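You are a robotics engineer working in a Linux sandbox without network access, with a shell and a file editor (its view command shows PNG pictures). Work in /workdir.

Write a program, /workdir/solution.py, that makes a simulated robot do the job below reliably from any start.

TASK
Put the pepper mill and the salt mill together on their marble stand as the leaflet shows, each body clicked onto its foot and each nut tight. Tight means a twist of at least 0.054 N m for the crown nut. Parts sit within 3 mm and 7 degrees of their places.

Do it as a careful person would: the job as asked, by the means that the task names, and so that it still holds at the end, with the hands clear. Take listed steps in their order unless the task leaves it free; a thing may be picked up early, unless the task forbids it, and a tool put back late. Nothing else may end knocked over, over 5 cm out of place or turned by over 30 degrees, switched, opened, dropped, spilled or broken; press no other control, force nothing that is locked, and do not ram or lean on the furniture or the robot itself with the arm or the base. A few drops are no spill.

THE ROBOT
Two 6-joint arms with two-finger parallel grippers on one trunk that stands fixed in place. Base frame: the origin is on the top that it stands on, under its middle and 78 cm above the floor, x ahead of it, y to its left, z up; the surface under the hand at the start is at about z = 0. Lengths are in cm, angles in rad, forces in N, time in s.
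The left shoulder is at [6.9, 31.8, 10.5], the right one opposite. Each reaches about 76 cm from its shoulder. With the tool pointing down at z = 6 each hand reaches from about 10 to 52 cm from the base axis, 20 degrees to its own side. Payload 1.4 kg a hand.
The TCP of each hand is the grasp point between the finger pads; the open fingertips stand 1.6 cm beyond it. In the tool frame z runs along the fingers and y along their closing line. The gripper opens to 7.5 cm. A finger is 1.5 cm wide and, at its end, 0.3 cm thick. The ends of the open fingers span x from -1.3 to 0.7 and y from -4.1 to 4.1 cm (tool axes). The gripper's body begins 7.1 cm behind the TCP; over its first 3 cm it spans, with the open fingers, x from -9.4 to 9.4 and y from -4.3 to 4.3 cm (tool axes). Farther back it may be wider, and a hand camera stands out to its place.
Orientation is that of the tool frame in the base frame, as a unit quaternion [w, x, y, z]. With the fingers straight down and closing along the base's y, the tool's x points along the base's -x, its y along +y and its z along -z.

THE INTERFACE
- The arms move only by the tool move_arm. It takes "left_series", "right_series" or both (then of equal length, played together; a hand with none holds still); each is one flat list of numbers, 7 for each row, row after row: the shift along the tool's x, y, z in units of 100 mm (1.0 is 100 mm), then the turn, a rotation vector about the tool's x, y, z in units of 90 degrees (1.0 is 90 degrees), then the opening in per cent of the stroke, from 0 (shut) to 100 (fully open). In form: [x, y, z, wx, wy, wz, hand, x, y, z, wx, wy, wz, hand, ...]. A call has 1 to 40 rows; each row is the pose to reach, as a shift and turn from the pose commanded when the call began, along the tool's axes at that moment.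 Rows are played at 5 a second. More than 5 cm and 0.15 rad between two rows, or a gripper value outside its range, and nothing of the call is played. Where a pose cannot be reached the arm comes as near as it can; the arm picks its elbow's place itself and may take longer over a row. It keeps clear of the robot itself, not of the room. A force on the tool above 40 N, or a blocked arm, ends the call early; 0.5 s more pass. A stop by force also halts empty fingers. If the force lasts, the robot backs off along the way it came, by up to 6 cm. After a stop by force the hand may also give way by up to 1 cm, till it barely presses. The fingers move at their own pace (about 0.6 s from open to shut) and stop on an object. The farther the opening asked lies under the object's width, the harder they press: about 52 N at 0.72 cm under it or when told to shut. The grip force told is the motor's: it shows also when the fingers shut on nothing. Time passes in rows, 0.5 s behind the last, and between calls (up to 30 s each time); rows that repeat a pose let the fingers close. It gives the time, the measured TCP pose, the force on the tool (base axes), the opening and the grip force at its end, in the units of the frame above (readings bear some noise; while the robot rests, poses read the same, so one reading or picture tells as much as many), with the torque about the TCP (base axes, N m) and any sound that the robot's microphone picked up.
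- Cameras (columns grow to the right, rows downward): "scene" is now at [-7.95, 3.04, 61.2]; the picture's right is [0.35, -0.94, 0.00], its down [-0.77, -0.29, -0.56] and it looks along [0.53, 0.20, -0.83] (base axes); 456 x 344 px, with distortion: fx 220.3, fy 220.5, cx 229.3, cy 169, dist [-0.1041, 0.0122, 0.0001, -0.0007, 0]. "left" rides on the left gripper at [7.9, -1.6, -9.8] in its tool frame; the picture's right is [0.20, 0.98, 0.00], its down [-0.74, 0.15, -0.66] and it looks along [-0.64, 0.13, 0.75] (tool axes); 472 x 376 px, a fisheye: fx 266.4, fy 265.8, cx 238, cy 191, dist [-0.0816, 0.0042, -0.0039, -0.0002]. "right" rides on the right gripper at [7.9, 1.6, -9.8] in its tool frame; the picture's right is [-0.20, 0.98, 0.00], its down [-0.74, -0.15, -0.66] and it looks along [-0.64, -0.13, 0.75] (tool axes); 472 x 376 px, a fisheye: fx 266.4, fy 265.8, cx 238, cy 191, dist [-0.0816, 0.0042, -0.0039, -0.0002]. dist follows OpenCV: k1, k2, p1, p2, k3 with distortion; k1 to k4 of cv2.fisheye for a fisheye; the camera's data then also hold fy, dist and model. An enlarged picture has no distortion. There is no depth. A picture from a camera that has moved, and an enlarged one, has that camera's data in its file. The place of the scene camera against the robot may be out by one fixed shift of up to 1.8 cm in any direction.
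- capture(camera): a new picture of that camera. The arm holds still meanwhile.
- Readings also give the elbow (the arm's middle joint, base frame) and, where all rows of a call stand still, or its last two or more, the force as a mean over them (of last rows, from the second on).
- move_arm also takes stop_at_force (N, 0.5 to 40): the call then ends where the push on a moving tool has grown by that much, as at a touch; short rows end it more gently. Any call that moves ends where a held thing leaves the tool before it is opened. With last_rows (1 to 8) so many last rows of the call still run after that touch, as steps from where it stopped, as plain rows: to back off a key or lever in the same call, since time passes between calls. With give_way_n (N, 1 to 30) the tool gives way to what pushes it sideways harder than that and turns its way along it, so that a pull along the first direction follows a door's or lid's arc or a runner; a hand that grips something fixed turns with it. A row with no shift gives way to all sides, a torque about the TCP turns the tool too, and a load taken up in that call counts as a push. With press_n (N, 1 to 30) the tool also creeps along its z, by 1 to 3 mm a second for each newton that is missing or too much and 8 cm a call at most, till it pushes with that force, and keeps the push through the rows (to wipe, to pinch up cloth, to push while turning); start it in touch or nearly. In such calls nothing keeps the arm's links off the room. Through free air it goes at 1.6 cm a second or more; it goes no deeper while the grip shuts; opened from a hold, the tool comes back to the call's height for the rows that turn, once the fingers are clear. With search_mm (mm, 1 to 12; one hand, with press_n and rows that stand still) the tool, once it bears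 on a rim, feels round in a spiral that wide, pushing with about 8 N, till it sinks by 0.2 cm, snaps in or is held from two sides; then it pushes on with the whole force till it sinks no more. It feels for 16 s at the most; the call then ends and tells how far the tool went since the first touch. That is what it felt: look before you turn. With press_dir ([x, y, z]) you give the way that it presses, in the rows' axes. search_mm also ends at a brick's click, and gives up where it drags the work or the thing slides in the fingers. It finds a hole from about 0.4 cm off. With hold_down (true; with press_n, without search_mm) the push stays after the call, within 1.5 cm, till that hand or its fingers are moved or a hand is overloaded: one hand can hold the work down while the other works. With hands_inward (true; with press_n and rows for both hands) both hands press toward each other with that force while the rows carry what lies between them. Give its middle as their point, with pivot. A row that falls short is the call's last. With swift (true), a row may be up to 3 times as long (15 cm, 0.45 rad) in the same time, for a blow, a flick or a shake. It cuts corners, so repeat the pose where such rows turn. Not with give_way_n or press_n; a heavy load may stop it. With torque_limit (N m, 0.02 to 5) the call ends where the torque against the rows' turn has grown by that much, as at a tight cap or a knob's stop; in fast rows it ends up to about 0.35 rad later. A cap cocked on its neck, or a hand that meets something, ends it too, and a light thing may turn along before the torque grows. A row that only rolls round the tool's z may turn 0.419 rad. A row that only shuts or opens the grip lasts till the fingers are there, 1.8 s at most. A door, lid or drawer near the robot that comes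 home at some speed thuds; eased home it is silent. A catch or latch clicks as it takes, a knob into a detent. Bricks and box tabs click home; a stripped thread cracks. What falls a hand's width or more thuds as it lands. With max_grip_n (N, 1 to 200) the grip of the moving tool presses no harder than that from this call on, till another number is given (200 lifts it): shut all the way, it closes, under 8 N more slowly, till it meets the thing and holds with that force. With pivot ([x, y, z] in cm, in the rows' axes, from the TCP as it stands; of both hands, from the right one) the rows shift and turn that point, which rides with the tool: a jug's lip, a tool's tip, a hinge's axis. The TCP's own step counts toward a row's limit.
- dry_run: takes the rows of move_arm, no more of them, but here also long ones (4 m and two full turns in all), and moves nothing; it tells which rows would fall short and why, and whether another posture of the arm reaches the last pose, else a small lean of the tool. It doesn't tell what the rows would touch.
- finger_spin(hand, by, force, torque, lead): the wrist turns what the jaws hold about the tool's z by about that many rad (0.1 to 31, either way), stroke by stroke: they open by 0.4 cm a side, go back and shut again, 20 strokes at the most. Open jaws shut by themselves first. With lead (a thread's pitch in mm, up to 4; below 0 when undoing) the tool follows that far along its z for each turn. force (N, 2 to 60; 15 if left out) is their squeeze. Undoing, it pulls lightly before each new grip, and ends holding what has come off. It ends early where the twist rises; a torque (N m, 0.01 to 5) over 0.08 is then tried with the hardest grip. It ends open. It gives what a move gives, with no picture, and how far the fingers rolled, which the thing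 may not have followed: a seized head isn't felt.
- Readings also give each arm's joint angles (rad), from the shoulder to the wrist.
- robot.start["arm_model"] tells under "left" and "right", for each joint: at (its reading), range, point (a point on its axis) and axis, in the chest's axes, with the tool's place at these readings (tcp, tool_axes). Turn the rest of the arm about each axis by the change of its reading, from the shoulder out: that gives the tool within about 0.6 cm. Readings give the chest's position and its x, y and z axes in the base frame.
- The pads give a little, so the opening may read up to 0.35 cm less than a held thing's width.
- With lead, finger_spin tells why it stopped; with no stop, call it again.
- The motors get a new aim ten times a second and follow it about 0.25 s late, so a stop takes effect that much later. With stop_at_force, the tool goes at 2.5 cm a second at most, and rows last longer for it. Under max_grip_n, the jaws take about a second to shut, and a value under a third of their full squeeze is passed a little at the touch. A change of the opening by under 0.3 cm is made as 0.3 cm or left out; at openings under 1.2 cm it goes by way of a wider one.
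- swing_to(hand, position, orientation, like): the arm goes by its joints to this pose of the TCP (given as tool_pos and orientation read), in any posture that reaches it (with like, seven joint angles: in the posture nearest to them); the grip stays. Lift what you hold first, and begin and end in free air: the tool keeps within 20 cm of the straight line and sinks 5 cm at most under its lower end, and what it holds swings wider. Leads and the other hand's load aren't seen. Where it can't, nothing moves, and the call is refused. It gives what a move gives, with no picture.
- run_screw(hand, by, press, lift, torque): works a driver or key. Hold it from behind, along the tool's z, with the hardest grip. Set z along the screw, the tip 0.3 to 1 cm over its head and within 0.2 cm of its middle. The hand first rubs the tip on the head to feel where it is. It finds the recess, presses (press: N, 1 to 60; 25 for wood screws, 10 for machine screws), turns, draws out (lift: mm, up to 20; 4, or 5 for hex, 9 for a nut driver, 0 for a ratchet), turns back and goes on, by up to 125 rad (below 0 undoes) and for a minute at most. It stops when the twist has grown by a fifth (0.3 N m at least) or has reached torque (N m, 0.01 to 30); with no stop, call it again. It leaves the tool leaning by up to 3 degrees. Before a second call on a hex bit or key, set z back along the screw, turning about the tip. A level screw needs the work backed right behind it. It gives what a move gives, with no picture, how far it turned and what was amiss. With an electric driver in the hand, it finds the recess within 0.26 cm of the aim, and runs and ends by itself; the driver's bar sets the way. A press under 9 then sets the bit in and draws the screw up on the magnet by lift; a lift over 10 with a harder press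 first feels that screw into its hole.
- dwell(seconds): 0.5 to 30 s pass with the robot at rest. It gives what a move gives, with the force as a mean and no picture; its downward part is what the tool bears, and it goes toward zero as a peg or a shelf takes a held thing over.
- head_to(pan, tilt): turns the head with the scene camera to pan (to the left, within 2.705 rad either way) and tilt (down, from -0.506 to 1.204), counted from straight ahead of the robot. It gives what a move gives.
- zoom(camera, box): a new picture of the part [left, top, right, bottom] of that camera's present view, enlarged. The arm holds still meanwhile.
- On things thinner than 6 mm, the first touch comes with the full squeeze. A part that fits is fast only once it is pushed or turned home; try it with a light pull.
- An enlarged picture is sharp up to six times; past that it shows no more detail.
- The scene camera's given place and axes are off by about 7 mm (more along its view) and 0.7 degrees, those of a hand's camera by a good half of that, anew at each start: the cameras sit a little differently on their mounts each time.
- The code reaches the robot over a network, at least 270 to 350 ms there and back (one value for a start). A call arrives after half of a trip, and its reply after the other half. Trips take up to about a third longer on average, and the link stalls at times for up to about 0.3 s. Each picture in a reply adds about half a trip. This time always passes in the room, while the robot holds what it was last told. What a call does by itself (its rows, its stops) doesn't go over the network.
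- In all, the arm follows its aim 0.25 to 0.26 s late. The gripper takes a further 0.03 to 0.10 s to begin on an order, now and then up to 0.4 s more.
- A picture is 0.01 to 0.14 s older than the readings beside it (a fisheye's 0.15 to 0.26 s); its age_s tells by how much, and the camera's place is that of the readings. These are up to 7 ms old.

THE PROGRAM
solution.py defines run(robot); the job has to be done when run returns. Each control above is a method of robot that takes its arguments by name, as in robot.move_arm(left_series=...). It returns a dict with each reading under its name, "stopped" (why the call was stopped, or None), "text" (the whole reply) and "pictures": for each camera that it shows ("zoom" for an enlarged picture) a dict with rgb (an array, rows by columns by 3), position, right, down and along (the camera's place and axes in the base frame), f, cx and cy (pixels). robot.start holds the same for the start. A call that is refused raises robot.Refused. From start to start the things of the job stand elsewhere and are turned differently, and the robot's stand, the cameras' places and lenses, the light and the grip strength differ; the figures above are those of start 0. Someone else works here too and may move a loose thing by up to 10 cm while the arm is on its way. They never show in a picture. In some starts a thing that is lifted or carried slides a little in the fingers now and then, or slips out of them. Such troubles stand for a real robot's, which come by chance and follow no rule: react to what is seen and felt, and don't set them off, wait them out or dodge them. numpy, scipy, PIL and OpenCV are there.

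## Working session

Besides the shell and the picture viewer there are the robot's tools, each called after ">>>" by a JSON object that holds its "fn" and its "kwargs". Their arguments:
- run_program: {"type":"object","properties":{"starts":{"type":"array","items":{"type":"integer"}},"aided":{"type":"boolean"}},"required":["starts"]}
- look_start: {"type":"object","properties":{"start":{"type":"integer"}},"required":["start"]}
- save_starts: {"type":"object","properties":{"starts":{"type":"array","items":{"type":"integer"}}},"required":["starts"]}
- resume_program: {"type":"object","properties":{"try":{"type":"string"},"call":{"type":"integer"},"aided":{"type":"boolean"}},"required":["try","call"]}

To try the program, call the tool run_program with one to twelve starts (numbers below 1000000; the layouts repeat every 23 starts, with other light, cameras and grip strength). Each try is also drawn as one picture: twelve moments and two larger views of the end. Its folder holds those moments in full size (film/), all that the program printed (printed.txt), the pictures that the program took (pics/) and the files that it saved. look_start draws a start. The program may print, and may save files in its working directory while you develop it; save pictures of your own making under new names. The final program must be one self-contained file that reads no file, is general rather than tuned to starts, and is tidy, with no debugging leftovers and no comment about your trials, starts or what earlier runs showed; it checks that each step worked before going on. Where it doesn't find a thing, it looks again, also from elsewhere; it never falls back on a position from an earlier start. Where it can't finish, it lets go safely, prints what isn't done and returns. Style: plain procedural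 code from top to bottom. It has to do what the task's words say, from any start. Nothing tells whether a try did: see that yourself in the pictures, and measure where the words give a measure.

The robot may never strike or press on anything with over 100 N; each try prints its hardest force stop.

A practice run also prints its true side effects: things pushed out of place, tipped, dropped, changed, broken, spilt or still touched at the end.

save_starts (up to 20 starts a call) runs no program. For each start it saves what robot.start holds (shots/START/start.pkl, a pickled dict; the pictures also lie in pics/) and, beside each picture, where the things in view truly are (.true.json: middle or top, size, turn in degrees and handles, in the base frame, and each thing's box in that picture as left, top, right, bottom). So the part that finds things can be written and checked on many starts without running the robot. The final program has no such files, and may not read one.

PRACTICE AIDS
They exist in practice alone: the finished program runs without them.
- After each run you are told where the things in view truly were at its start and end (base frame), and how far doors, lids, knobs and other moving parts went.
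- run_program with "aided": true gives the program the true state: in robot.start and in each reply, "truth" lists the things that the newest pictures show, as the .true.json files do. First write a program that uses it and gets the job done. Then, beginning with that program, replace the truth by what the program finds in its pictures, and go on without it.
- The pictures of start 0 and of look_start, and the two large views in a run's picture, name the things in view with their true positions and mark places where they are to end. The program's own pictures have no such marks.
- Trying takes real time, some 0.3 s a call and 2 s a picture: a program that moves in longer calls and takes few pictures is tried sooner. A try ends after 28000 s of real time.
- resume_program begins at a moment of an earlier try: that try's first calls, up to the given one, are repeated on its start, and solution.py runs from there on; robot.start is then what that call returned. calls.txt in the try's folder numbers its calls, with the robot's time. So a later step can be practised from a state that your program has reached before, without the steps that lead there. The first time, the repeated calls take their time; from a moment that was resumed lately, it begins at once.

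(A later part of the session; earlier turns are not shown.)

```bash
cd /workdir && cat src/4_survey.py src/5_parts.py
```

```text
# ---------------------------------------------------------------- calibration

WIDE = (0.8, 0.65, 0.5, 0.4, 0.27, 0.2, 0.13)


def bearing(point):
    out = point - S.arm.points[0]
    return np.arctan2(out[1], out[0])


def lookout(heading, distance=17, z=25, tilt=27 * DEG):
    """A pose above everything on the table, looking outward from the arm's base."""
    base = S.arm.points[0]
    return (np.array([base[0] + distance * np.cos(heading), base[1] + distance * np.sin(heading), z]),
            tool_axes(heading, tilt))


def rise_from_start():
    """Go straight up, then draw the hand in and to the left, out of the scene camera's view."""
    reset_aim()
    P, R = tool_pose()
    heading = bearing(P)
    move((P + UP * max(0, 14.5 - P[2]), R), (np.r_[P[:2], 25], tool_axes(heading, 30 * DEG)), lookout(heading))
    glide(*lookout(60 * DEG))


def calibrate_mount():
    """Find where the hand camera sits, from the outline of the open fingers."""
    for _ in range(3):
        P, R = tool_pose()
        cam = look(P + np.array([(0, -4.2, 1), (0, 4.2, 1), (-2, 0, -3)]) @ R.T, 1.5)
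        fingers = thing('fingers', P, R, width=S.width)
        for reach, depth in ((1.4, 1.6), (0.3, 0.6)):
            snap([cam], fingers, (), reach, ray_axes(cam, P), depth)
        refine([cam], [fingers], [slack([fingers], P, 0.5)])
        S.mount.pos = S.mount.pos - R.T @ (fingers.pos - P)
        if fingers.support > 0.62:
            return
        glide(*lookout(bearing(P) - 25 * DEG))
    raise Trouble('the fingers were not seen clearly')


def stand_pattern(grain):
    """The stand from above with some board round it, as logarithms of red/green and green/blue."""
    x, y = np.meshgrid(*[np.arange(-half - 1.4, half + 1.41, grain / 4) for half in STAND_HALF], indexing='ij')
    pattern = np.tile(np.float32([.15, .65]), x.shape + (1,))
    pattern[(np.abs(x) < STAND_HALF[0]) & (np.abs(y) < STAND_HALF[1])] = .05, .1
    for mill, colour in (('pepper', (.55, .35)), ('salt', (-.9, -.15))):
        aside = np.abs(y - SEAT_Y[mill])
        label = (np.abs(x - LABEL_X) < LABEL_HALF[0]) & (aside < LABEL_HALF[1])
        pattern[label | (np.abs(np.hypot(x, aside) - 2.77) < 0.2)] = colour
    return cv2.resize(pattern, None, fx=0.25, fy=0.25, interpolation=cv2.INTER_AREA)


def stand_guesses(cam, middle, grain=0.4):
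    """For each turn of the stand, the place where its colours match best; the likeliest first."""
    colours = np.log(cam.rgb.astype(np.float32) + 15)
    colours, pattern = colours[..., :2] - colours[..., 1:], stand_pattern(grain)
    u = np.arange(-52, 52, grain)
    plane, guesses = np.stack(np.meshgrid(u, u, [0], indexing='ij'), -1)[:, :, 0], []
    for yaw in np.arange(0, 360, 6) * DEG:
        places = middle + plane @ rot(UP * yaw).T
        pixels = project(cam, places)
        above = sample(colours, pixels) * in_frame(cam, pixels)[..., None]
        scores = cv2.matchTemplate(above, pattern, cv2.TM_CCOEFF_NORMED)
        corner = np.unravel_index(scores.argmax(), scores.shape)
        guesses.append((scores.max(), thing('stand', places[tuple(corner + np.array(pattern.shape[:2]) // 2)],
                                            rot(UP * yaw))))
    return sorted(guesses, key=lambda guess: -guess[0])


def find_stand():
    """Search the scene camera's view for the stand. Returns it and a close picture of it."""
    lens = S.lens['scene']
    z = BLOCK_THICK + STAND_THICK
    ahead = lens.pos + lens.R[:, 2] * (z - lens.pos[2]) / lens.R[2, 2]
    for heading in (None, 100 * DEG, -20 * DEG):
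        if heading:
            glide(*lookout(heading))
        for _, stand in stand_guesses(look(ahead, 42, 'scene'), ahead)[:2]:
            close = look(stand.pos, 10.5, 'scene')
            snap([close], stand, things(), 1.5)
            refine([close], [stand], [slack([stand], stand.pos, 1.0, [.01, .01, .1])], things(), WIDE)
            if stand.support > 0.55:
                pos = close.pos + (stand.pos - close.pos) * (z - close.pos[2]) / (stand.pos - close.pos)[2]
                return thing('stand', pos, rot(UP * yaw_of(stand))), close
    raise Trouble('the marble stand was not found')


def sight_stand(reach):
    """Measure the hand camera's pose against the stand and refit the arm's errors to all such sights."""
    corners = S.stand.pos + np.array([(x, y, 0) for x in (-4.6, 4.6) for y in (-9, 9)]) @ S.stand.R.T
    cam = look(corners, 0.7 + reach)
    best = None
    for yaw in np.array([0, -4, 4, -8, 8][:5 if reach > 2 else 1]) * DEG:
        stand = thing('stand', S.stand.pos, rot(UP * yaw) @ S.stand.R)
        snap([cam], stand, (), reach)
        spread = refine([cam], [stand], [slack([stand], stand.pos, reach, 0.03 * reach)], (), WIDE)
        if best is None or stand.support > best[0].support:
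            best = stand, spread
        if stand.support > 0.75:
            break
    stand, spread = best
    if stand.support < 0.55:
        return
    doubt = spread + np.diag([.04] * 3 + [.002] * 3) ** 2
    S.sights.append((S.q, (stand.pos - cam.pos) @ cam.R, cam.R.T @ stand.R, np.linalg.inv(np.linalg.cholesky(doubt))))
    fit_errors()


def fit_errors():
    def misses(x):
        errors, pos, R = x[:-4] * ERROR_SPREAD, x[-4:-1], rot(UP * x[-1])
        out = [x[:-4], [(pos[2] - BLOCK_THICK - STAND_THICK) / 0.5]]
        for q, seen_pos, seen_R, whiten in S.sights:
            eye, axes = hand_camera_pose(q, errors)
            out.append(whiten @ np.r_[eye + axes @ seen_pos - pos, rotvec(axes @ seen_R @ R.T)])
        return np.concatenate(out)

    x = np.r_[S.errors / ERROR_SPREAD, S.stand.pos, yaw_of(S.stand)]
    miss = misses(x)
    J = np.array([(misses(x + 1e-3 * e) - miss) / 1e-3 for e in np.eye(len(x))]).T
    for step in range(8):
        weight = 1 / np.sqrt(1 + (miss / 2) ** 2 * (step > 1))
        x = x - np.linalg.solve(J.T @ (J * weight[:, None]), J.T @ (weight * miss))
        miss = misses(x)
    S.errors, S.stand.pos, S.stand.R = x[:-4] * ERROR_SPREAD, x[-4:-1], rot(UP * x[-1])


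def calibrate_arm():
    """Look at the stand from several postures, the low ones last."""
    S.sights = []
    for turn, side, back, z, tilt in ((0, 0, 13, 25, 27), (40, 0, 6, 22, 30), (0, 8, 9, 23, 38), (-40, 0, 6, 22, 30),
                                      (0, -7, 9, 22, 20), (25, 0, 7, 14, 8), (-20, 0, 6, 14, 38), (0, 0, 3, 22, 22)):
        heading = bearing(S.stand.pos)
        P = S.stand.pos + rot(UP * (heading + turn * DEG)) @ [-back, side, 0]
        move((np.r_[P[:2], z], tool_axes(heading + turn * DEG, tilt * DEG)))
        sight_stand(4.0 if len(S.sights) < 1 else 2.0 if len(S.sights) < 3 else 1.2)
    if len(S.sights) < 5:
        raise Trouble('the stand was not seen well enough to calibrate the arm')


def calibrate_scene(cam, seen):
    """Correct the scene camera's pose by a picture in which the stand, now known, was seen elsewhere."""
    turn = S.stand.R @ seen.R.T
    cam.pos, cam.R = S.stand.pos + turn @ (cam.pos - seen.pos), turn @ cam.R
    refine([cam], [S.stand], [slack([cam], S.stand.pos, 1.0, 0.014)], (), WIDE)
    S.lens['scene'].pos, S.lens['scene'].R = cam.pos, cam.R


def get_ready(robot):
    S.robot, S.parts, S.holders, S.held = robot, {}, [], None
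    learn_arm(robot.start)
    S.lens = {camera: camera_of(robot.start['pictures'][camera]) for camera in ('left', 'scene')}
    P, R = chain(S.q)[:2]
    S.mount = thing('mount', (S.lens['left'].pos - P) @ R, R.T @ S.lens['left'].R)
    rise_from_start()
    calibrate_mount()
    seen, picture = find_stand()
    S.stand = copy(seen)
    glide(*lookout(30 * DEG))
    calibrate_arm()
    calibrate_scene(picture, seen)


# ---------------------------------------------------------------- finding the parts

def colours_at(cam, X, others):
    """Logarithms of red/green, green/blue and blue at those of the points that the camera sees."""
    X = X[in_frame(cam, project(cam, X)) & ~hidden_by_hand(cam, X)]
    for other in others:
        X = X[~hidden_by_turned(other, X, cam.pos)]
    if not len(X):
        return np.zeros((0, 3))
    r, g, b = np.log(sample(cam.rgb, project(cam, X)[None])[0] + 8.0).T
    return np.c_[r - g, g - b, b]


def circle(part, r, h, count=24):
    angle = np.arange(count) * 2 * np.pi / count
    return on_axis(part, h) + r * np.c_[np.cos(angle), np.sin(angle)] @ part.R[:, :2].T


def appearance(cams, part, others):
    """How much of the ground round a part is board, and the part's colour against that ground."""
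    ground, colours = [], []
    r, h = {'shaft': (0.6, 2.2), 'ring': (1.45, 1.9)}.get(part.kind, (0.7 * radius(part.kind), 0.6 * height(part.kind)))
    for cam in cams:
        around = colours_at(cam, circle(part, footprint(part.kind) + 0.6, 0), others + [part])
        on_board = (np.abs(around[:, :2] - S.board_colour) < [0.14, 0.22]).all(1)
        own = colours_at(cam, circle(part, r, h), others)
        ground += list(on_board)
        if len(own) > 8 and on_board.sum() > 2:
            colours.append(np.median(own, axis=0) - np.median(around[on_board], axis=0))
    return (np.mean(ground), np.median(colours, axis=0)) if colours else (0.0, np.zeros(3))


def mills_for(kind, colour):
    """The mills that a part of this colour may belong to."""
    wood = ['salt'] if colour[0] < -0.4 else ['pepper'] if colour[0] > 0.17 and colour[1] > 0.05 else []
    if kind in WOODEN:
        return wood
    if wood or colour[1] > (0.08 if kind == 'ring' else -0.08):
        return []
    if kind in ('ring', 'shaft'):
        return ['salt' if colour[2] > 0.2 else 'pepper']
    return list(MILLS)


def footprint(kind):
    return radius('holder' if kind == 'shaft' else kind)


def with_holder(part):
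    """A part on the board together with what it stands in."""
    if part.kind != 'shaft':
        return [part]
    return [part, thing('holder', np.r_[on_axis(part, 1.2)[:2], board_z()])]


def seen_score(cams, part, others, shifts, grain):
    """Match of a part's outline in all pictures that show it, for each shift."""
    total, views = np.zeros(len(shifts)), 0.6
    centres = on_axis(part, min(height(part.kind) / 2, 2)) + shifts
    for cam in cams:
        seen = in_frame(cam, project(cam, centres), 8) & ~hidden_by_hand(cam, centres)
        for other in others:
            seen &= ~hidden_by_turned(other, centres, cam.pos)
        if seen.any():
            edges = np.vstack([outline(cam, piece, with_holder(part), 3, False) for piece in with_holder(part)])
            edges = edges[edges[:, 2] < board_z() + 5] if part.kind == 'shaft' else edges
            total = total + seen * match(cam, edges, shifts, grain)
            views = views + seen
    return total / views


def has_room(pos, kind, others):
    on_stand = np.abs((pos - S.stand.pos) @ S.stand.R)[..., :2] < np.add(STAND_HALF, footprint(kind) - 0.6)
    free = ~on_stand.all(-1)
    for other in others:
        free = free & (flat_distance(pos, other.pos) > footprint(kind) + footprint(other.kind) - 0.6)
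    return free


def candidates(cams, kind, others):
    """Places on the board that look like this kind of part, the likeliest first."""
    grain = 0.2 if radius(kind) < 1.2 else 0.3
    shifts, found = grid(3, grain), []
    for tile in np.r_[S.stand.pos[:2], board_z()] + grid(42, 6):
        if 12 < flat_distance(tile, S.arm.points[0]) < 54:
            scores = seen_score(cams, thing(kind, tile), [], shifts, grain) * has_room(tile + shifts, kind, others)
            for _ in range(3):
                best = scores.argmax()
                found.append((scores[best], tile + shifts[best]))
                scores[flat_distance(shifts, shifts[best]) < 1.5] = 0
    parts = []
    for score, pos in sorted(found, key=lambda f: -f[0]):
        if score < 0.12 or len(parts) > 9:
            break
        part = thing(kind, pos)
        ground, part.colour = appearance(cams, part, others)
        if ground > 0.45 and mills_for(kind, part.colour):
            shifts = grid(0.6, 0.1)
            scores = seen_score(cams, part, others, shifts, 0.15)
            part.pos, part.score = pos + shifts[scores.argmax()], scores.max() * min(1, ground / 0.7)
            parts.append(part)
    return sorted(parts, key=lambda p: -p.score)


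def find_lean(cams, shaft, others, reach):
    """Turn a shaft about its lower end to where its rod is seen."""
    leans, pivot = grid(reach, reach / 14), on_axis(shaft, 1.0)
    scores = np.zeros(len(leans))
    for cam in cams:
        edges = outline(cam, shaft, others, 2)
        for h in np.arange(4, 14, 1.5):
            piece = edges[np.abs((edges[:, :3] - shaft.pos) @ shaft.R[:, 2] - h) < 0.75]
            scores += match(cam, piece, leans * (h - 1), max(0.08, reach / 14 * h))
    best = leans[(scores * (1 - 0.1 * (leans ** 2).sum(1) / reach ** 2)).argmax()]
    shaft.R = swing(shaft.R[:, 2], unit(shaft.R[:, 2] + best)) @ shaft.R
    shaft.pos = pivot - shaft.R[:, 2]


def study_shaft(shaft):
    """Look at a shaft from two sides, since it may lean in its holder."""
    holder, cams = shaft.holder, []
    for turn in np.array([-30, 30]) * np.sign(bearing(shaft.pos) - bearing(tool_pose()[0])) * DEG:
        heading = bearing(shaft.pos) + turn
        glide(*raised(shaft.pos + rot(UP * heading) @ [-9, 0, 0], tool_axes(heading, 23 * DEG), 23))
        cam = look([shaft.pos, on_axis(shaft, 14)], 3.5)
        cam.pos = cam.pos - best_shift([cam], [holder, thing('cone', shaft.pos)], things(shaft), 1.8, cam.R)[0]
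        cams.append(cam)
    find_lean(cams, shaft, things(), 0.28)
    refine(cams, [shaft, holder], [slack([shaft], on_axis(shaft, 1), 0.05, [.05, .05, 0]),
                                   *[slack([cam], shaft.pos, 0.2) for cam in cams]], things(), WIDE[3:])


def things(but=None):
    """Everything that stands on the board or the stand."""
    return [t for t in [*S.parts.values(), *S.holders] if t is not but and t is not S.held]


def follow_stand():
    """If the stand is no longer where it was, find it again."""
    cam, stand = look(S.stand.pos, 10.5, 'scene'), copy(S.stand)
    refine([cam], [stand], [slack([stand], stand.pos, 0.1)], things())
    if stand.support < 0.4:
        S.stand = find_stand()[0]
        for part in S.parts.values():
            suppose_at(part, LEVEL[part.kind])


def survey(attempt):
    """Look over the whole board, from other places at each attempt, and find the parts that are still loose."""
    S.parts = {key: part for key, part in S.parts.items() if part.fitted}
    S.holders = [part.holder for part in S.parts.values() if part.kind == 'shaft']
    cams = []
    for turn in np.arange(-48, 61, 18) + (0, 9, -5, 4)[attempt]:
        glide(*lookout(bearing(S.stand.pos) + turn * DEG, 16, 22.5, 21 * DEG))
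        eye, axes = hand_camera_pose()
        cams.append(look(eye + axes @ [0, -4, 30], 15))
    if attempt:
        follow_stand()
    before = S.stand.pos + box((-6, -7, -8), range(-8, 9), [-STAND_THICK]) @ S.stand.R.T
    S.board_colour = np.median(np.vstack([colours_at(cam, before, things()) for cam in cams]), axis=0)[:2]
    for kind in ('body', 'foot', 'head', 'ring', 'shaft', 'spring', 'nut'):
        if all((mill, kind) in S.parts for mill in MILLS):
            continue
        for part in candidates(cams, kind, things()):
            mills = [mill for mill in mills_for(kind, part.colour) if (mill, kind) not in S.parts]
            if mills and has_room(part.pos, kind, things()):
                part.mill, part.fitted = mills[0], False
                S.parts[part.mill, kind] = part
                if kind == 'shaft':
                    part.holder = with_holder(part)[1]
                    S.holders.append(part.holder)
    S.area = half_spaces(np.array([t.pos[:2] for t in things()] + [S.stand.pos[:2] + k for k in np.eye(2)]))
    for shaft in [part for part in S.parts.values() if part.kind == 'shaft' and not part.fitted]:
        study_shaft(shaft)
```

```bash
cd /workdir && cat src/6_moves.py src/7_pick.py
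```

```text
# ---------------------------------------------------------------- moving among the parts

def surface(part):
    """Points on a turned part, about 0.8 cm apart."""
    profile = PROFILE[part.kind]
    section = np.vstack([np.linspace(a, b, int(np.linalg.norm(b - a) / 0.8) + 1, endpoint=False)
                         for a, b in zip(profile, np.roll(profile, -1, 0))])
    return np.vstack([circle(part, r, h, int(8 * r) + 3) for r, h in section])


def obstacles(*but):
    top = S.stand.pos + box(np.linspace(-4.6, 4.6, 10), np.linspace(-9, 9, 19), [0]) @ S.stand.R.T
    return np.vstack([top] + [surface(t) for t in things() if not any(t is b for b in but)])


def clearance(poses, opening, cloud, held=None):
    """Least distance of the hand and what it holds from the cloud of points and from the board."""
    pieces = hand_pieces(opening)
    rear = np.vstack(pieces[4:])
    if held is not None:
        inside = thing(held.kind, *held.hold)
        pieces.append(np.vstack([circle(inside, radius(held.kind), h, 10) for h in (0, height(held.kind))]))
    pieces, gap = [half_spaces(piece) for piece in pieces], np.inf
    for P, R in poses:
        X = (cloud[flat_distance(cloud, P) < 20] - P) @ R
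        gap = min([gap, (rear @ R[2]).min() + P[2] - board_z()]
                  + [(X @ planes[:, :3].T + planes[:, 3]).max(1).min(initial=np.inf) for planes in pieces])
    return gap


def raised(P, R, z):
    """The pose lifted to at least z, and leaning outward as far as the arm needs to reach it."""
    if z <= P[2]:
        return P, R
    P, turn = np.r_[P[:2], z], rotvec(tool_axes(bearing(P), 54 * DEG) @ R.T)
    for share in np.linspace(0, 1, 11):
        if joint_room(posture_for(P, rot(turn * share) @ R)) > 0.04:
            return P, rot(turn * share) @ R
    raise Trouble('a pose is out of reach')


def travel(P, R, opening=None):
    """Go up, across and down to a pose, at the lowest height that clears everything."""
    S.drift = np.zeros(3)
    ends, cloud, best = [S.q, reachable_posture(P, R)], obstacles(), (-np.inf, None)
    opening = S.opening if opening is None else opening
    width = S.width if S.held else max(opening, S.width)
    needed = min(1.8, clearance([tool_pose(q) for q in ends], width, cloud, S.held) - 0.1)
    for z in np.arange(max(tool_pose()[0][2], P[2]), 33, 1.5):
        try:
            rise, fall = ([q] + postures_along(q, [raised(*tool_pose(q), z)], 3.2) for q in ends)
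        except Trouble:
            continue
        postures = rise[1:] + postures_between(rise[-1], fall[-1]) + fall[-2::-1]
        gap = clearance([tool_pose(q) for q in postures], width, cloud, S.held)
        best = max(best, (gap, postures), key=lambda b: b[0])
        if gap >= needed:
            break
    if best[0] < min(needed, 0.5):
        raise Trouble('there is no free way for the hand')
    play(aims_along(best[1]), [opening] * len(best[1]))


def shoulder_arc(about):
    """How the point `about` (tool frame) moves for each rad of the shoulder."""
    P, R = chain(S.q)[:2]
    return jacobian(S.q, P + R @ about)[:3, 1]


def miss_below(goal, about):
    """By how much the shoulder's arc would carry the point `about` past the goal."""
    P, R = tool_pose()
    miss, arc = goal - P - R @ about, shoulder_arc(about)
    return (miss - arc * miss[2] / arc[2])[:2]


def trim(goal, about, tolerance):
    """Aim the shoulder's arc at the goal. The wrist is rocked less and less, which overcomes its friction."""
    bias = np.array([-.0035, -.002, 0])
    for _ in range(2):
        miss = miss_below(goal, about)
        P, R = chain(S.q)[:2]
        J, arc = jacobian(S.q, P + R @ about)[:, 3:], shoulder_arc(about)
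        A = np.vstack([J[:2] - np.outer(arc[:2] / arc[2], J[2]), 2.5 * J[3:]])
        wrist = S.q[3:] + np.linalg.lstsq(A, np.r_[miss, 0, 0, 0], rcond=None)[0]
        play([np.r_[(S.q - DROOP)[:3], wrist + bias + swing_size * FRICTION[3:]]
              for swing_size in np.repeat([1.4, -1.3, 1.15, -1.0, 0.85, -0.6, 0], 2)[:-1]])
        if np.linalg.norm(miss_below(goal, about)) < tolerance:
            return
        bias += 0.5 * (wrist - S.q[3:])


def dip(depth, about):
    """Lower the hand by the shoulder alone; friction holds the other joints."""
    turn, rest = -depth / shoulder_arc(about)[2], S.q - DROOP
    count = int(abs(depth) / 0.2) + 2
    play([rest + np.eye(6)[1] * (turn * u + np.sign(turn) * FRICTION[1]) for u in np.linspace(0, 1, count)])


def pushing(force, about):
    """The change of aim that makes the point `about` push with this force (N)."""
    P, R = chain(S.q)[:2]
    return jacobian(S.q, P + R @ about)[:3].T @ force / 100 / STIFFNESS


# ---------------------------------------------------------------- picking up

# Height of the fingertips on the part, its width there, opening to come with, squeeze (N), tilts (degrees).
GRIP = {
    'foot': SimpleNamespace(h=0.65, width=5.0, opening=6.8, force=35, tilts=(18, 24, 30)),
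    'shaft': SimpleNamespace(h=7.0, width=0.6, opening=4.0, force=25, tilts=(35, 40)),
    'ring': SimpleNamespace(h=1.6, width=3.2, opening=5.0, force=35, tilts=(42, 39)),
    'spring': SimpleNamespace(h=1.6, width=1.16, opening=3.0, force=22, tilts=(36, 40)),
    'body': SimpleNamespace(h=3.4, width=4.5, opening=7.0, force=45, tilts=(32, 36)),
    'head': SimpleNamespace(h=0.8, width=5.05, opening=7.0, force=35, tilts=(25, 30)),
    'nut': SimpleNamespace(h=0.4, width=1.68, opening=3.4, force=25, tilts=(24, 28)),
}


def grasp_pose(part, heading, tilt):
    R = swing(UP, part.R[:, 2]) @ tool_axes(heading, tilt)
    return on_axis(part, GRIP[part.kind].h) - R @ TIP, R


def hover_pose(part, heading, tilt):
    """Just above the part, or just before a shaft."""
    P, R = grasp_pose(part, heading, tilt)
    if part.kind == 'shaft':
        return P + rot(UP * heading) @ [-3.5, 0, 2.5], R
    return P + UP * (height(part.kind) - GRIP[part.kind].h + 1.3), R


def overhang(P, R):
    """How far the hand stands out over the surroundings, beyond the area of the parts."""
    palm = P + box((-9.5, 1.3), (-5.5, 5.5), [-7]) @ R.T
    return max(0, (palm[:, :2] @ S.area[:, :2].T + S.area[:, 2]).max() - 5)


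def share_seen(eye, part, others):
    X = circle(part, radius(part.kind), 0.3, 12)
    return 1 - np.any([X[:, 0] > np.inf] + [hidden_by_turned(other, X, eye) for other in others], axis=0).mean()


def heading_merit(mill, heading):
    """At a mill the hand should point outward, yet crosswise to the scene camera's view."""
    view = unit((seat(mill) - S.lens['scene'].pos) * [1, 1, 0])
    return 2 * min(abs(np.cross(view, rot(UP * heading)[:, 0])[2]), 0.8) - 0.8 * (heading - bearing(seat(mill))) ** 2


def plan_grasp(part):
    """The heading and tilt with the most room and a free view."""
    grip, cloud, plans = GRIP[part.kind], obstacles(part), []
    for rank, tilt in enumerate(np.array(grip.tilts) * DEG):
        for turn in np.arange(-84, 85, 12) * DEG:
            heading = bearing(part.pos) + turn
            hover, (P, R) = hover_pose(part, heading, tilt), grasp_pose(part, heading, tilt)
            poses = [hover, ((hover[0] + P) / 2, R), (P, R), (P + 3 * UP, R)]
            room = min(joint_room(posture_for(*pose)) for pose in poses)
            if room > 0.04:
                gap = clearance(poses, grip.opening, cloud)
                view = share_seen(hover[0] + R @ S.mount.pos, part, things(part))
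                merit = min(gap, 2.2) + 5 * min(room, 0.2) + view - 0.3 * (abs(turn) + rank + overhang(P, R))
                if part.kind == 'shaft':
                    merit += max(heading_merit(part.mill, heading + k) for k in np.arange(-2, 3) * np.pi / 2)
                plans.append((merit - 10 * (gap < 0.2), heading, tilt))
    if not plans or max(plans)[0] < -5:
        raise Trouble(f'there is no room to grip {name(part)}')
    return max(plans)[1:]


def sight_loose(part, reach):
    """Measure a loose part afresh with the hand camera."""
    cam = look([part.pos, on_axis(part, height(part.kind))], radius(part.kind) + 0.5 + reach)
    if part.kind == 'shaft':
        both = [part, part.holder]
        shift = best_shift([cam], both, things(), reach, np.eye(3), 0.2)[0]
        part.pos, part.holder.pos = part.pos + shift, part.holder.pos + shift
        find_lean([cam], part, things(), 0.04)
        refine([cam], both, [slack([part], on_axis(part, 1), 0.05, [.02, .02, 0]),
                             slack(both, part.pos, [.2, .2, .1])], things())
    else:
        snap([cam], part, things(), reach, depth=0.25)
        refine([cam], [part], [slack([part], part.pos, [.3, .3, .15])], things())
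    if part.support < 0.45:
        raise Trouble(f'{name(part)} is not where it was')


def hold(part):
    """Note where the part now sits in the hand."""
    P, R = tool_pose()
    part.hold = (part.pos - P) @ R, R.T @ part.R


def off_middle(part):
    """How far a held part seems to be from the middle of the jaws."""
    return (part.hold[0] + GRIP[part.kind].h * part.hold[1][:, 2])[1]


def gripped(part):
    return 0.6 * GRIP[part.kind].width < S.width < GRIP[part.kind].width + 0.6


def off_grip(part):
    P, R = tool_pose()
    return on_axis(part, GRIP[part.kind].h) - P - R @ TIP


def grasp(part, heading, tilt, sight):
    """Bring the open fingers round a part, guided by the function `sight`, and shut them."""
    grip = GRIP[part.kind]
    for _ in range(3):
        sight(part, 0.6)
        if np.linalg.norm(off_grip(part)) < 0.45:
            break
        move(grasp_pose(part, heading, tilt))
    if np.linalg.norm(miss_below(on_axis(part, grip.h), TIP)) > 0.14:
        trim(on_axis(part, grip.h), TIP, 0.14)
    if abs(off_grip(part)[2]) > 0.15:
        dip(-off_grip(part)[2], TIP)
    set_jaws(0, max_grip_n=grip.force)
    if not gripped(part):
        raise Trouble(f'{name(part)} was not gripped')
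    hold(part)
    part.hold[0][1] -= off_middle(part)
    S.held = part


def pick(part):
    heading, tilt = plan_grasp(part)
    travel(*hover_pose(part, heading, tilt), GRIP[part.kind].opening)
    sight_loose(part, 2.0)
    move(hover_pose(part, heading, tilt), grasp_pose(part, heading, tilt), step=1.5)
    grasp(part, heading, tilt, sight_loose)
    P, R = tool_pose()
    part.home = part.pos, R
    move((P + 3.5 * part.R[:, 2], R), step=1.2)
```

```bash
cd /workdir && cat src/8_fit.py dev/hooks.py dev/t_all.py
```

```text
# ---------------------------------------------------------------- putting on

# Levels are heights of a part's lower end over the stand's top.
LEVEL = {'foot': 0, 'shaft': -0.8, 'ring': 0.4, 'spring': 1.9, 'body': 1.3, 'head': 8.9, 'nut': 12.2}
ROD_TOP = LEVEL['shaft'] + height('shaft')
THREAD_START, PITCH = 12.8, 0.1
# Narrow places on a part's way down: their level, how far it goes in, and how well it must be aimed.
GATES = {
    'foot': [(0.4, 0.4, 0.13)],
    'shaft': [(0.0, 0.8, 0.1)],
    'ring': [(1.9, 0.7, 0.1)],
    'spring': [(ROD_TOP, 0.6, 0.12)],
    'body': [(1.9, 0.4, 0.14)],
    'head': [(ROD_TOP, 0.6, 0.11), (9.5, 0.6, 0.2)],
    'nut': [(ROD_TOP, ROD_TOP - THREAD_START, 0.1)],
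}
# Where to feel for a gate, as (ahead, left) of where it is seen.
FEELS = [(0, 0), (0, 0), (-.15, 0), (.15, 0), (0, .13), (0, -.13), (-.28, 0), (.28, 0)]
# These would swivel between the fingertips if they were pushed and turned where they catch.
DELICATE = ('ring', 'spring', 'head')


def carried(part):
    """Update the held part's pose from the hand's."""
    P, R = tool_pose()
    part.pos, part.R = P + R @ part.hold[0], R @ part.hold[1]


def pose_holding(part, pos, R):
    """The tool pose nearest to R that has the held part upright with its lower end at pos."""
    R = swing(R @ part.hold[1][:, 2], UP) @ R
    return pos - R @ part.hold[0], R


def heading_of(R):
    return np.arctan2(-R[1, 0], -R[0, 0])


def stack(mill):
    return [part for (owner, _), part in S.parts.items() if owner == mill and part.fitted]


def level_of(part):
    return part.pos[2] - S.stand.pos[2]


def on_mill(mill, level):
    return seat(mill) + level * UP


def suppose_at(part, level):
    part.pos, part.R = on_mill(part.mill, level), np.eye(3)


def arrival_level(part):
    return (ROD_TOP if S.parts[part.mill, 'shaft'].fitted else 1.2) + 1.7


def room_at(part, poses):
    """Room to the joints' limits and to everything but the part's own mill."""
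    room = min(joint_room(posture_for(*pose)) for pose in poses)
    return room, clearance(poses, GRIP[part.kind].opening, obstacles(part, *stack(part.mill)))


def plan_fitting(part):
    """Tool axes for putting a part on its mill. A shaft's square peg is kept square to the stand."""
    R, plans = tool_pose()[1], []
    turns = bearing(seat(part.mill)) - heading_of(R) + np.arange(-60, 61, 10) * DEG
    if part.kind == 'shaft':
        peg = S.stand.R.T @ R @ part.hold[1][:, 0]
        turns = np.arange(-2, 3) * np.pi / 2 - np.arctan2(peg[1], peg[0])
    for turn in turns:
        poses = [pose_holding(part, on_mill(part.mill, level), rot(UP * turn) @ R)
                 for level in np.linspace(arrival_level(part), LEVEL[part.kind] + 0.5, 4)]
        room, gap = room_at(part, poses)
        if room > 0.02 and gap > 0.2:
            merit = min(gap, 2) + 10 * min(room, 0.12) + heading_merit(part.mill, heading_of(poses[0][1]))
            plans.append((merit, poses[0][1]))
    if not plans:
        raise Trouble(f'the {part.mill} mill is out of reach')
    return max(plans, key=lambda plan: plan[0])[1]


def visible_stack(part):
    """What is on the part's mill already and can be seen, each set to its proper place."""
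    fixed = [t for t in stack(part.mill) if t is not part]
    for t in fixed:
        suppose_at(t, LEVEL[t.kind])
    covered = ('ring', 'spring') if any(t.kind == 'body' for t in fixed) else ()
    return [t for t in fixed if t.kind not in covered]


def swivelled(part, cams, others):
    """Other poses that a part may have taken by swivelling between the fingertips."""
    if part.kind == 'shaft':
        guess = copy(part)
        find_lean(cams, guess, others, 0.25)
        return [guess]
    grip, closing = on_axis(part, GRIP[part.kind].h), tool_pose()[1][:, 1]
    turns = [rot(closing * angle * DEG) for angle in (-9, 9) if part.kind != 'spring']
    return [copy(part, pos=grip + turn @ (part.pos - grip), R=turn @ part.R) for turn in turns]


def locate(part, cams, reach):
    """Fit a part, its mill and the hand camera's pose to a picture from each camera."""
    hand, scene = cams
    fixed = visible_stack(part)
    others = fixed + [t for t in things(part) if flat_distance(t.pos, seat(part.mill)) > 1]
    axes, held = tool_pose()[1], part is S.held
    # A spring's outline is ragged, so a held one is taken to be midway between the jaws.
    centred = held and part.kind == 'spring'
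    swivel = np.array([.03, .1, .03]) / (3 if part.kind == 'spring' else 1)

    def fit(guess, reach):
        if centred:
            guess.score = snap(cams, guess, others, 1.3 * reach, axes[:, [0, 2, 1]])
        else:
            guess.score = snap(cams, guess, others, reach, ray_axes(hand, on_axis(guess, 1)), 1.5 * reach)
        grip = on_axis(guess, GRIP[part.kind].h)
        refine(cams, [guess] + fixed + [S.stand],
               [slack([guess], grip, [.15, .015 if centred else .15, .15], swivel, axes),
                slack([hand, guess] if held else [hand], grip, 0.2, 0.006), slack([scene], grip, 0.03),
                *[slack([t], t.pos, [.06, .06, .02], np.array([.015, .015, 0]) * (t.kind == 'shaft')) for t in fixed]],
               others)
        return guess

    shift = best_shift([hand], fixed + [S.stand], others + [part], reach + 0.2, ray_axes(hand, part.pos))[0]
    hand.pos = hand.pos - shift
    first = fit(copy(part, pos=part.pos - shift * held, held=held), reach)
    for rod in [t for t in fixed if t.kind == 'shaft' and t.support < 0.8 and level_of(part) > 6 and part.kind != 'nut']:
        find_lean(cams, rod, others + [first], 0.1)
        fit(first, reach)
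    best = first
    if first.support < 0.86:
        rivals = [fit(guess, 0.4) for guess in swivelled(first, cams, others)]
        best = fit(max([first] + rivals, key=lambda guess: guess.support + 0.04 * (guess is first)), 0.1)
    part.pos, part.R, part.support, part.score = best.pos, best.R, best.support, best.score
    R = hand.R @ S.mount.R.T
    part.hold = (part.pos - hand.pos) @ R + S.mount.pos, R.T @ part.R
    if held and not centred and part.support > 0.7:
        S.mount.pos[1] -= 0.2 * np.clip(off_middle(part), -0.1, 0.1)
    P, R = tool_pose()
    S.drift = S.drift + part.pos - P - R @ part.hold[0]


def watch(part, reach):
    """Measure a part against its mill in both cameras."""
    if part is S.held:
        carried(part)
    below = thing('rim', on_mill(part.mill, max(0, level_of(part) - 2.2)))
    points = np.vstack([circle(part, radius(part.kind), h) for h in (0, min(height(part.kind), 9))]
                       + [circle(below, 2.9 if level_of(part) < 6 else 0.5, 0)])
    cams = [look(points, 0.3 + reach), look(np.vstack([points, seat(part.mill)]), reach, 'scene')]
    locate(part, cams, reach)
    if S.stand.support < 0.45:
        raise Trouble('the stand is not seen where it was')
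    if part.support < 0.45:
        raise Trouble(f'{name(part)} is not seen where it should be')


def gate_point(part, level):
    shaft = S.parts[part.mill, 'shaft']
    return on_axis(shaft, height('shaft')) if level == ROD_TOP else on_mill(part.mill, level)


def line_up(part, R, level, offset, tolerance):
    """Bring the held part to just over a gate, aimed at it."""
    for round_ in range(5):
        goal = gate_point(part, level) + offset
        miss = np.linalg.norm(miss_below(goal, part.hold[0]))
        if miss > 0.6 or not 0.35 < level_of(part) - level < 1.35 or lean(part) > 3 * DEG:
            move(pose_holding(part, goal + 0.85 * UP, R), step=1.5)
        elif miss < tolerance + 0.015 * round_:
            return
        trim(goal, part.hold[0], tolerance)
        watch(part, 0.3)


def free_turn(part, R, most):
    """How far, up to `most`, the hand can turn about the mill with the part."""
    for turn in most * np.linspace(1, 0, 10):
        room, gap = room_at(part, [pose_holding(part, part.pos, rot(UP * turn * u) @ R) for u in (0.5, 1)])
        if room > 0.05 and gap > 0.7:
            break
    return turn


def twirl(part, R, most):
    """Turn the held part to and fro under a light push, so that it finds its way in."""
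    turns = [free_turn(part, R, most), free_turn(part, R, -most), 0]
    poses = [pose_holding(part, part.pos, rot(UP * turn) @ R) for turn in turns]
    postures = postures_along(S.q, poses, 1.0, part.hold[0])
    push = pushing(-4 * UP, part.hold[0])
    play([aim + push for aim in aims_along(postures)])


def pass_gate(part, R, level, depth, tolerance):
    """Feed the held part through a narrow place; where it catches, lift it and feel round."""
    if level_of(part) > level + 2.5:
        move(pose_holding(part, on_mill(part.mill, level + 1.1), R), step=1.2)
        watch(part, 0.4)
    for attempt, feel in enumerate(FEELS):
        line_up(part, R, level, rot(UP * heading_of(R))[:, :2] @ feel, tolerance)
        for push in range(2 if part.kind in DELICATE else 3):
            if push < 2:
                dip(level_of(part) - level + depth + 0.2 + 0.2 * push, part.hold[0])
            else:
                twirl(part, R, (20 + 25 * (attempt > 0) * (part.kind == 'shaft')) * DEG)
            watch(part, 0.3)
            astray = flat_distance(part.pos, gate_point(part, level)) > 0.45 or lean(part) > 7 * DEG
            if level_of(part) < level - 0.55 * depth and not astray:
                return
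            if astray or (part.kind in DELICATE and level_of(part) > level - 0.15):
                break
        move(pose_holding(part, part.pos + (level + 0.9 - level_of(part)) * UP, R), step=1.2)
        watch(part, 0.3)
    raise Trouble(f'{name(part)} does not go in')


def lower_spring(spring, R):
    """Lead the spring down the rod. Tells whether it is round the rod."""
    move(pose_holding(spring, on_mill(spring.mill, LEVEL['spring'] + 1.6), R), step=1.2)
    watch(spring, 0.5)
    return flat_distance(spring.pos, seat(spring.mill)) < 0.5


def click_home(body, R):
    """Push the body down, harder and harder. Tells whether its catch has snapped."""
    rest, clicked = S.q - DROOP, False
    for force in (12, 24, 33, 39, 44, 48):
        told = play([rest + pushing(-force * UP, body.hold[0])] * 3)
        clicked = 'snap' in told or 'click' in told
        if clicked or S.force[2] > 34:
            break
    play([rest] * 2)
    return clicked


def screw_down(nut, R):
    """Turn the nut down stroke by stroke. Tells whether it has come tight, so that the fingers slide on it."""
    opening, about = GRIP['nut'].opening, nut.hold[0].copy()
    R = pose_holding(nut, nut.pos, rot(UP * (bearing(nut.pos) - heading_of(R))) @ R)[1]
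    first, last = free_turn(nut, R, 57 * DEG), free_turn(nut, R, -57 * DEG)
    level, twists = level_of(nut), []

    def sweep(q, start, end, drop):
        postures = [q]
        for turn in np.linspace(start, end, int(abs(end - start) / 0.135) + 2)[1:]:
            axes = rot(UP * turn) @ R
            postures.append(joints_for(on_mill(nut.mill, level - drop) - axes @ about, axes, postures[-1]))
        return postures

    play(aims_along(postures_along(S.q, [pose_holding(nut, nut.pos - 0.2 * UP, rot(UP * last) @ R)], 1.0, about)))
    S.held = None
    for stroke in range(40):
        back = sweep(S.q, last, first, 0)
        forth = sweep(back[-1], first, last, 0.1)
        play([S.aim] + aims_along(back[1:] + forth), [opening] * len(back) + [0] * len(forth))
        if not gripped(nut):
            raise Trouble(f'{name(nut)} is not between the fingers')
        twists.append(abs(S.aim - S.q)[5] * STIFFNESS[5])
        level = max(level - PITCH * (first - last) / (2 * np.pi), LEVEL['nut'] - 0.1)
        say('stroke', stroke, round(twists[-1], 3), S.width, S.squeeze, DEV.last['left_wrist_torque'], S.force)
        if stroke % 5 == 4:
            watch(nut, 0.3)
            level = level_of(nut)
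        if stroke > 15 and level < LEVEL['nut'] + 0.15 and (
                min(twists[-3:]) > np.median(twists[:12]) + 0.07 or stroke > 27):
            return True
    return False


def let_go(part):
    S.held = None
    set_jaws(min(GRIP[part.kind].width + 1.4, FULL_OPENING))
    P, R = tool_pose()
    move(raised(P - 3.5 * R[:, 2] * [1, 1, 0], R, P[2] - 3.5 * R[2, 2]), step=1.5)


def sits(part):
    """Look whether a part that was let go is in its place."""
    suppose_at(part, LEVEL[part.kind])
    watch(part, 0.4)
    sunk = abs(level_of(part) - LEVEL[part.kind]) < (0.45 if part.kind == 'spring' else 0.22)
    return sunk and flat_distance(part.pos, seat(part.mill)) < 0.33 and lean(part) < 5 * DEG


def put_on(part):
    R = plan_fitting(part)
    finish = {'spring': lower_spring, 'body': click_home, 'nut': screw_down}.get(part.kind)
    travel(*pose_holding(part, on_mill(part.mill, arrival_level(part)), R))
    watch(part, 0.8)
    for gate in GATES[part.kind][:-1]:
        pass_gate(part, R, *gate)
    for _ in range(4):
        pass_gate(part, R, *GATES[part.kind][-1])
        if finish is None or finish(part, R):
            let_go(part)
            if sits(part):
                suppose_at(part, LEVEL[part.kind])
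                part.fitted = True
                return
            print(f'{name(part)} does not sit in its place; taking it again')
            heading, tilt = heading_of(R), GRIP[part.kind].tilts[0] * DEG
            set_jaws(GRIP[part.kind].opening)
            move(grasp_pose(part, heading, tilt), step=1.5)
            grasp(part, heading, tilt, watch)
        if part.kind == 'nut':
            break
        move(pose_holding(part, on_mill(part.mill, GATES[part.kind][-1][0] + 0.9), R), step=1.2)
        watch(part, 0.5)
    raise Trouble(f'{name(part)} does not come to its place')


# ---------------------------------------------------------------- the job

def set_back(part):
    """Take the held part off its mill and stand it where it came from."""
    carried(part)
    if flat_distance(part.pos, seat(part.mill)) < 2:
        move(pose_holding(part, np.r_[part.pos[:2], on_mill(part.mill, arrival_level(part))[2]], tool_pose()[1]),
             step=1.2)
    P, R = pose_holding(part, *part.home)
    travel(P + 3.5 * UP, R)
    move((P, R), step=0.7)
    carried(part)
    let_go(part)


def clear_hand():
    """Get the hand empty and clear of everything."""
    if S.held and gripped(S.held):
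        set_back(S.held)
    elif S.opening == 0:
        S.held = None
        set_jaws(min(S.width + 1.4, FULL_OPENING))
    travel(*lookout(bearing(tool_pose()[0])))


def install(mill, kind):
    for attempt in range(4):
        try:
            if attempt:
                clear_hand()
            if attempt or (mill, kind) not in S.parts:
                survey(attempt)
            if (mill, kind) not in S.parts:
                raise Trouble(f'the {mill} {kind} was not found')
            pick(S.parts[mill, kind])
            return put_on(S.parts[mill, kind])
        except Trouble as trouble:
            print(f'{trouble}; trying again')
    raise Trouble(f'the {mill} {kind} could not be fitted')


def run(robot):
    steps = [(mill, kind) for kind in LEVEL for mill in MILLS]
    try:
        get_ready(robot)
        while steps:
            install(*steps[0])
            steps.pop(0)
        print('Both mills are assembled.')
    except (Trouble, robot.Refused) as trouble:
        print(f'Stopped: {trouble}. Not done:', ', '.join(' '.join(step) for step in steps))
    try:
        if S.parts:
            clear_hand()
    except (Trouble, robot.Refused) as trouble:
        print(f'The hand could not be drawn back: {trouble}.')


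# ---- dev hooks
import pickle, time, gzip, base64, copy as pycopy, traceback
np.set_printoptions(precision=2,suppress=True,linewidth=200)
DEV=SimpleNamespace(log=[],n=0,base=0,shots=0,t0=time.time(),last={},off=False,views=[],truth=[],known={},quiet=False,f=open('trace.txt','w'))
def say(*a): print(f"[{DEV.n+DEV.base} {DEV.last.get('time_s',0):.0f}s]",*a,flush=True,file=DEV.f)
_print=print
def print(*a,**k):
    if 'file' not in k: say('PRINT',*a)
    _print(*a,**k)
class Tap:
    def __init__(s,r): s.r=r; s.start=r.start; s.Refused=r.Refused; DEV.log.append(('start',{},dict(r.start))); DEV.last=r.start
    def __getattr__(s,n):
        def f(**k):
            try: r=getattr(s.r,n)(**k)
            except s.Refused as e:
                say('REFUSED',n,e); DEV.n+=1; DEV.log.append((n,k,str(e))); raise
            DEV.n+=1
            q=dict(r);q['pictures']={c:dict(p,rgb=cv2.imencode('.jpg',p['rgb'],[1,95])[1]) for c,p in r.get('pictures',{}).items()}
            DEV.log.append((n,k,q))
            if 'time_s' in r: DEV.last=r
            if 'truth' in r and n=='zoom':
                if DEV.truth and DEV.tt==DEV.n-1: DEV.truth=r['truth']+[t for t in DEV.truth if not any(t['name']==u['name'] and t['centre']==u['centre'] for u in r['truth'])]
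                else: DEV.truth=r['truth']
                DEV.tt=DEV.n
            if r.get('stopped'): say('STOPPED',n,r['stopped'])
            for l in r['text'].split('\n'):
                if not l.startswith(('time_s','left','right','chest','head pan')) and 'times; it has' not in l and 'stops so far' not in l: say('   TEXT',l[:300])
            return r
        return f
def dump():
    if not DEV.off: pickle.dump(DEV.log,open('log.pkl','wb'));pickle.dump(DEV.views,open('views.pkl','wb'))
def slim(c):
    if not hasattr(c,'jpg'): c.jpg=cv2.imencode('.jpg',c.rgb,[1,95])[1]
    return SimpleNamespace(**{k:v if k=='jpg' else pycopy.copy(v) for k,v in vars(c).items() if k not in('image','fields','rgb')})
def state():
    for l in S.lens.values(): l.rgb=l.image=None
    return pickle.dumps({k:v for k,v in vars(S).items() if k not in('robot','sights')})
_look=look
DEV.cams=[]
def look(*a):
    c=_look(*a);DEV.cams=DEV.cams[-1:]+[c];DEV.views.append(SimpleNamespace(n=DEV.n+DEV.base,fn='look',cams=[slim(c)],args=a));return c
def logged(fn,count):
    f=globals()[fn]
    def g(part,reach):
        v=SimpleNamespace(fn=fn,key=(part.mill,part.kind),reach=reach,pre=state())
        try: return f(part,reach)
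        finally:
            v.n=DEV.n+DEV.base;v.post=state();v.truth=DEV.truth;v.cams=[slim(c) for c in DEV.cams[-count:]];DEV.views.append(v)
    globals()[fn]=g
logged('watch',2);logged('sight_loose',1)
def checkpoint(tag):
    d={k:v for k,v in vars(S).items() if k!='robot'}
    for l in d['lens'].values(): l.rgb=l.image=None
    pickle.dump(d,open(f'ck_{DEV.n+DEV.base:04d}_{tag}.pkl','wb'))
def restore(robot,b):
    vars(S).update(pickle.loads(gzip.decompress(base64.b64decode(b)))); S.robot=robot
def true_of(part):
    st=[t for t in DEV.truth if t['name']=='marble mill stand']
    if st: DEV.ts=np.r_[st[0]['centre'][:2],5.6]
    if not hasattr(DEV,'ts'): DEV.ts=S.stand.pos
    c=(on_axis(part,height(part.kind)/2)-S.stand.pos)@S.stand.R+DEV.ts;ts=[t for t in DEV.truth if part.kind in t['name'] and 'size' in t and 'holder' not in t['name']]
    if not ts: return ''
    t=min(ts,key=lambda t:np.linalg.norm(c-t['centre']))
    return f"| E{c-t['centre']} y{t['yaw']:.0f} t{t['tilt']} L{t['foot_top_z'][0]-5.6:.1f}"
def wrap(n,after,before=None):
    f=globals()[n]
    def g(*a,**k):
        b=before(*a,**k) if before else None;r=None
        try:
            r=f(*a,**k);return r
        finally: after(b,r,*a,**k)
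    globals()[n]=g
def _w0(part,reach):
    if part is S.held: carried(part)
    return part.pos.copy()
wrap('sight_loose',lambda p0,r,part,reach:say('sight',part.kind,'d',part.pos-p0,'z',round(part.pos[2]-board_z(),2),'s',round(part.support,2),'off',off_grip(part),true_of(part)),lambda part,reach:part.pos.copy())
wrap('watch',lambda p0,r,part,reach:say('watch',part.kind,'d',part.pos-p0,'L',round(level_of(part),2),'off',(part.pos-seat(part.mill))[:2],'lean',(part.R[:2,2]/DEG).round(1),'tip',(gate_point(part,ROD_TOP)-seat(part.mill))[:2] if level_of(part)>8 else '','s',round(getattr(part,'support',0),2),round(getattr(part,'score',0),2),[round(float(getattr(t,'support',0)),1) for t in (S.stand,S.parts[part.mill,'shaft'])],true_of(part)),_w0)
wrap('trim',lambda a,r,goal,about,tolerance:say('trim',a[0],'->',miss_below(goal,about),DEV.n-a[1]),lambda goal,about,tolerance:(miss_below(goal,about),DEV.n))
wrap('dip',lambda z,r,depth,about:say('dip',round(depth,2),round(z-tool_pose()[0][2],2)),lambda *a:tool_pose()[0][2])
wrap('click_home',lambda z,r,*a:say('click',r,[l[2]['left_wrist_force'][2] for l in DEV.log[z:]]),lambda *a:len(DEV.log))
wrap('twirl',lambda z,r,*a:say('twirl',round(z-tool_pose()[0][2],2)),lambda *a:tool_pose()[0][2])
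wrap('pick',lambda z,r,part:say('== picked',name(part),S.width,'heading',round(heading_of(tool_pose()[1])/DEG)))
wrap('plan_fitting',lambda z,R,part:say('fit heading',None if R is None else round(heading_of(R)/DEG)))
wrap('survey',lambda z,r,a:say('survey',len(S.parts),' '.join(f'{m[0]}{k}{(p.pos[:2]-S.stand.pos[:2]).round(1)}' for (m,k),p in S.parts.items() if not p.fitted)))
wrap('get_ready',lambda z,r,robot:say('ready',getattr(S,'stand',None) and (S.stand.pos,S.stand.support),len(getattr(S,'sights',[])),S.mount.pos,S.lens['scene'].pos))
wrap('install',lambda z,r,m,k:None,lambda m,k:(say('#### install',m,k),checkpoint(m[0]+k)))
_run=run
def run(robot):
    try:
        if 'CK' in globals():
            tap=Tap(robot);restore(tap,CK)
            globals()['get_ready']=lambda r:None
            _i=install
            globals()['install']=lambda m,k:None if (m,k) in S.parts and S.parts[m,k].fitted else _i(m,k)
            _run(tap)
        else: _run(Tap(robot))
    except Exception: say(traceback.format_exc());raise
    finally: say('real',round(time.time()-DEV.t0),'cpu',round(time.process_time()));dump()
```

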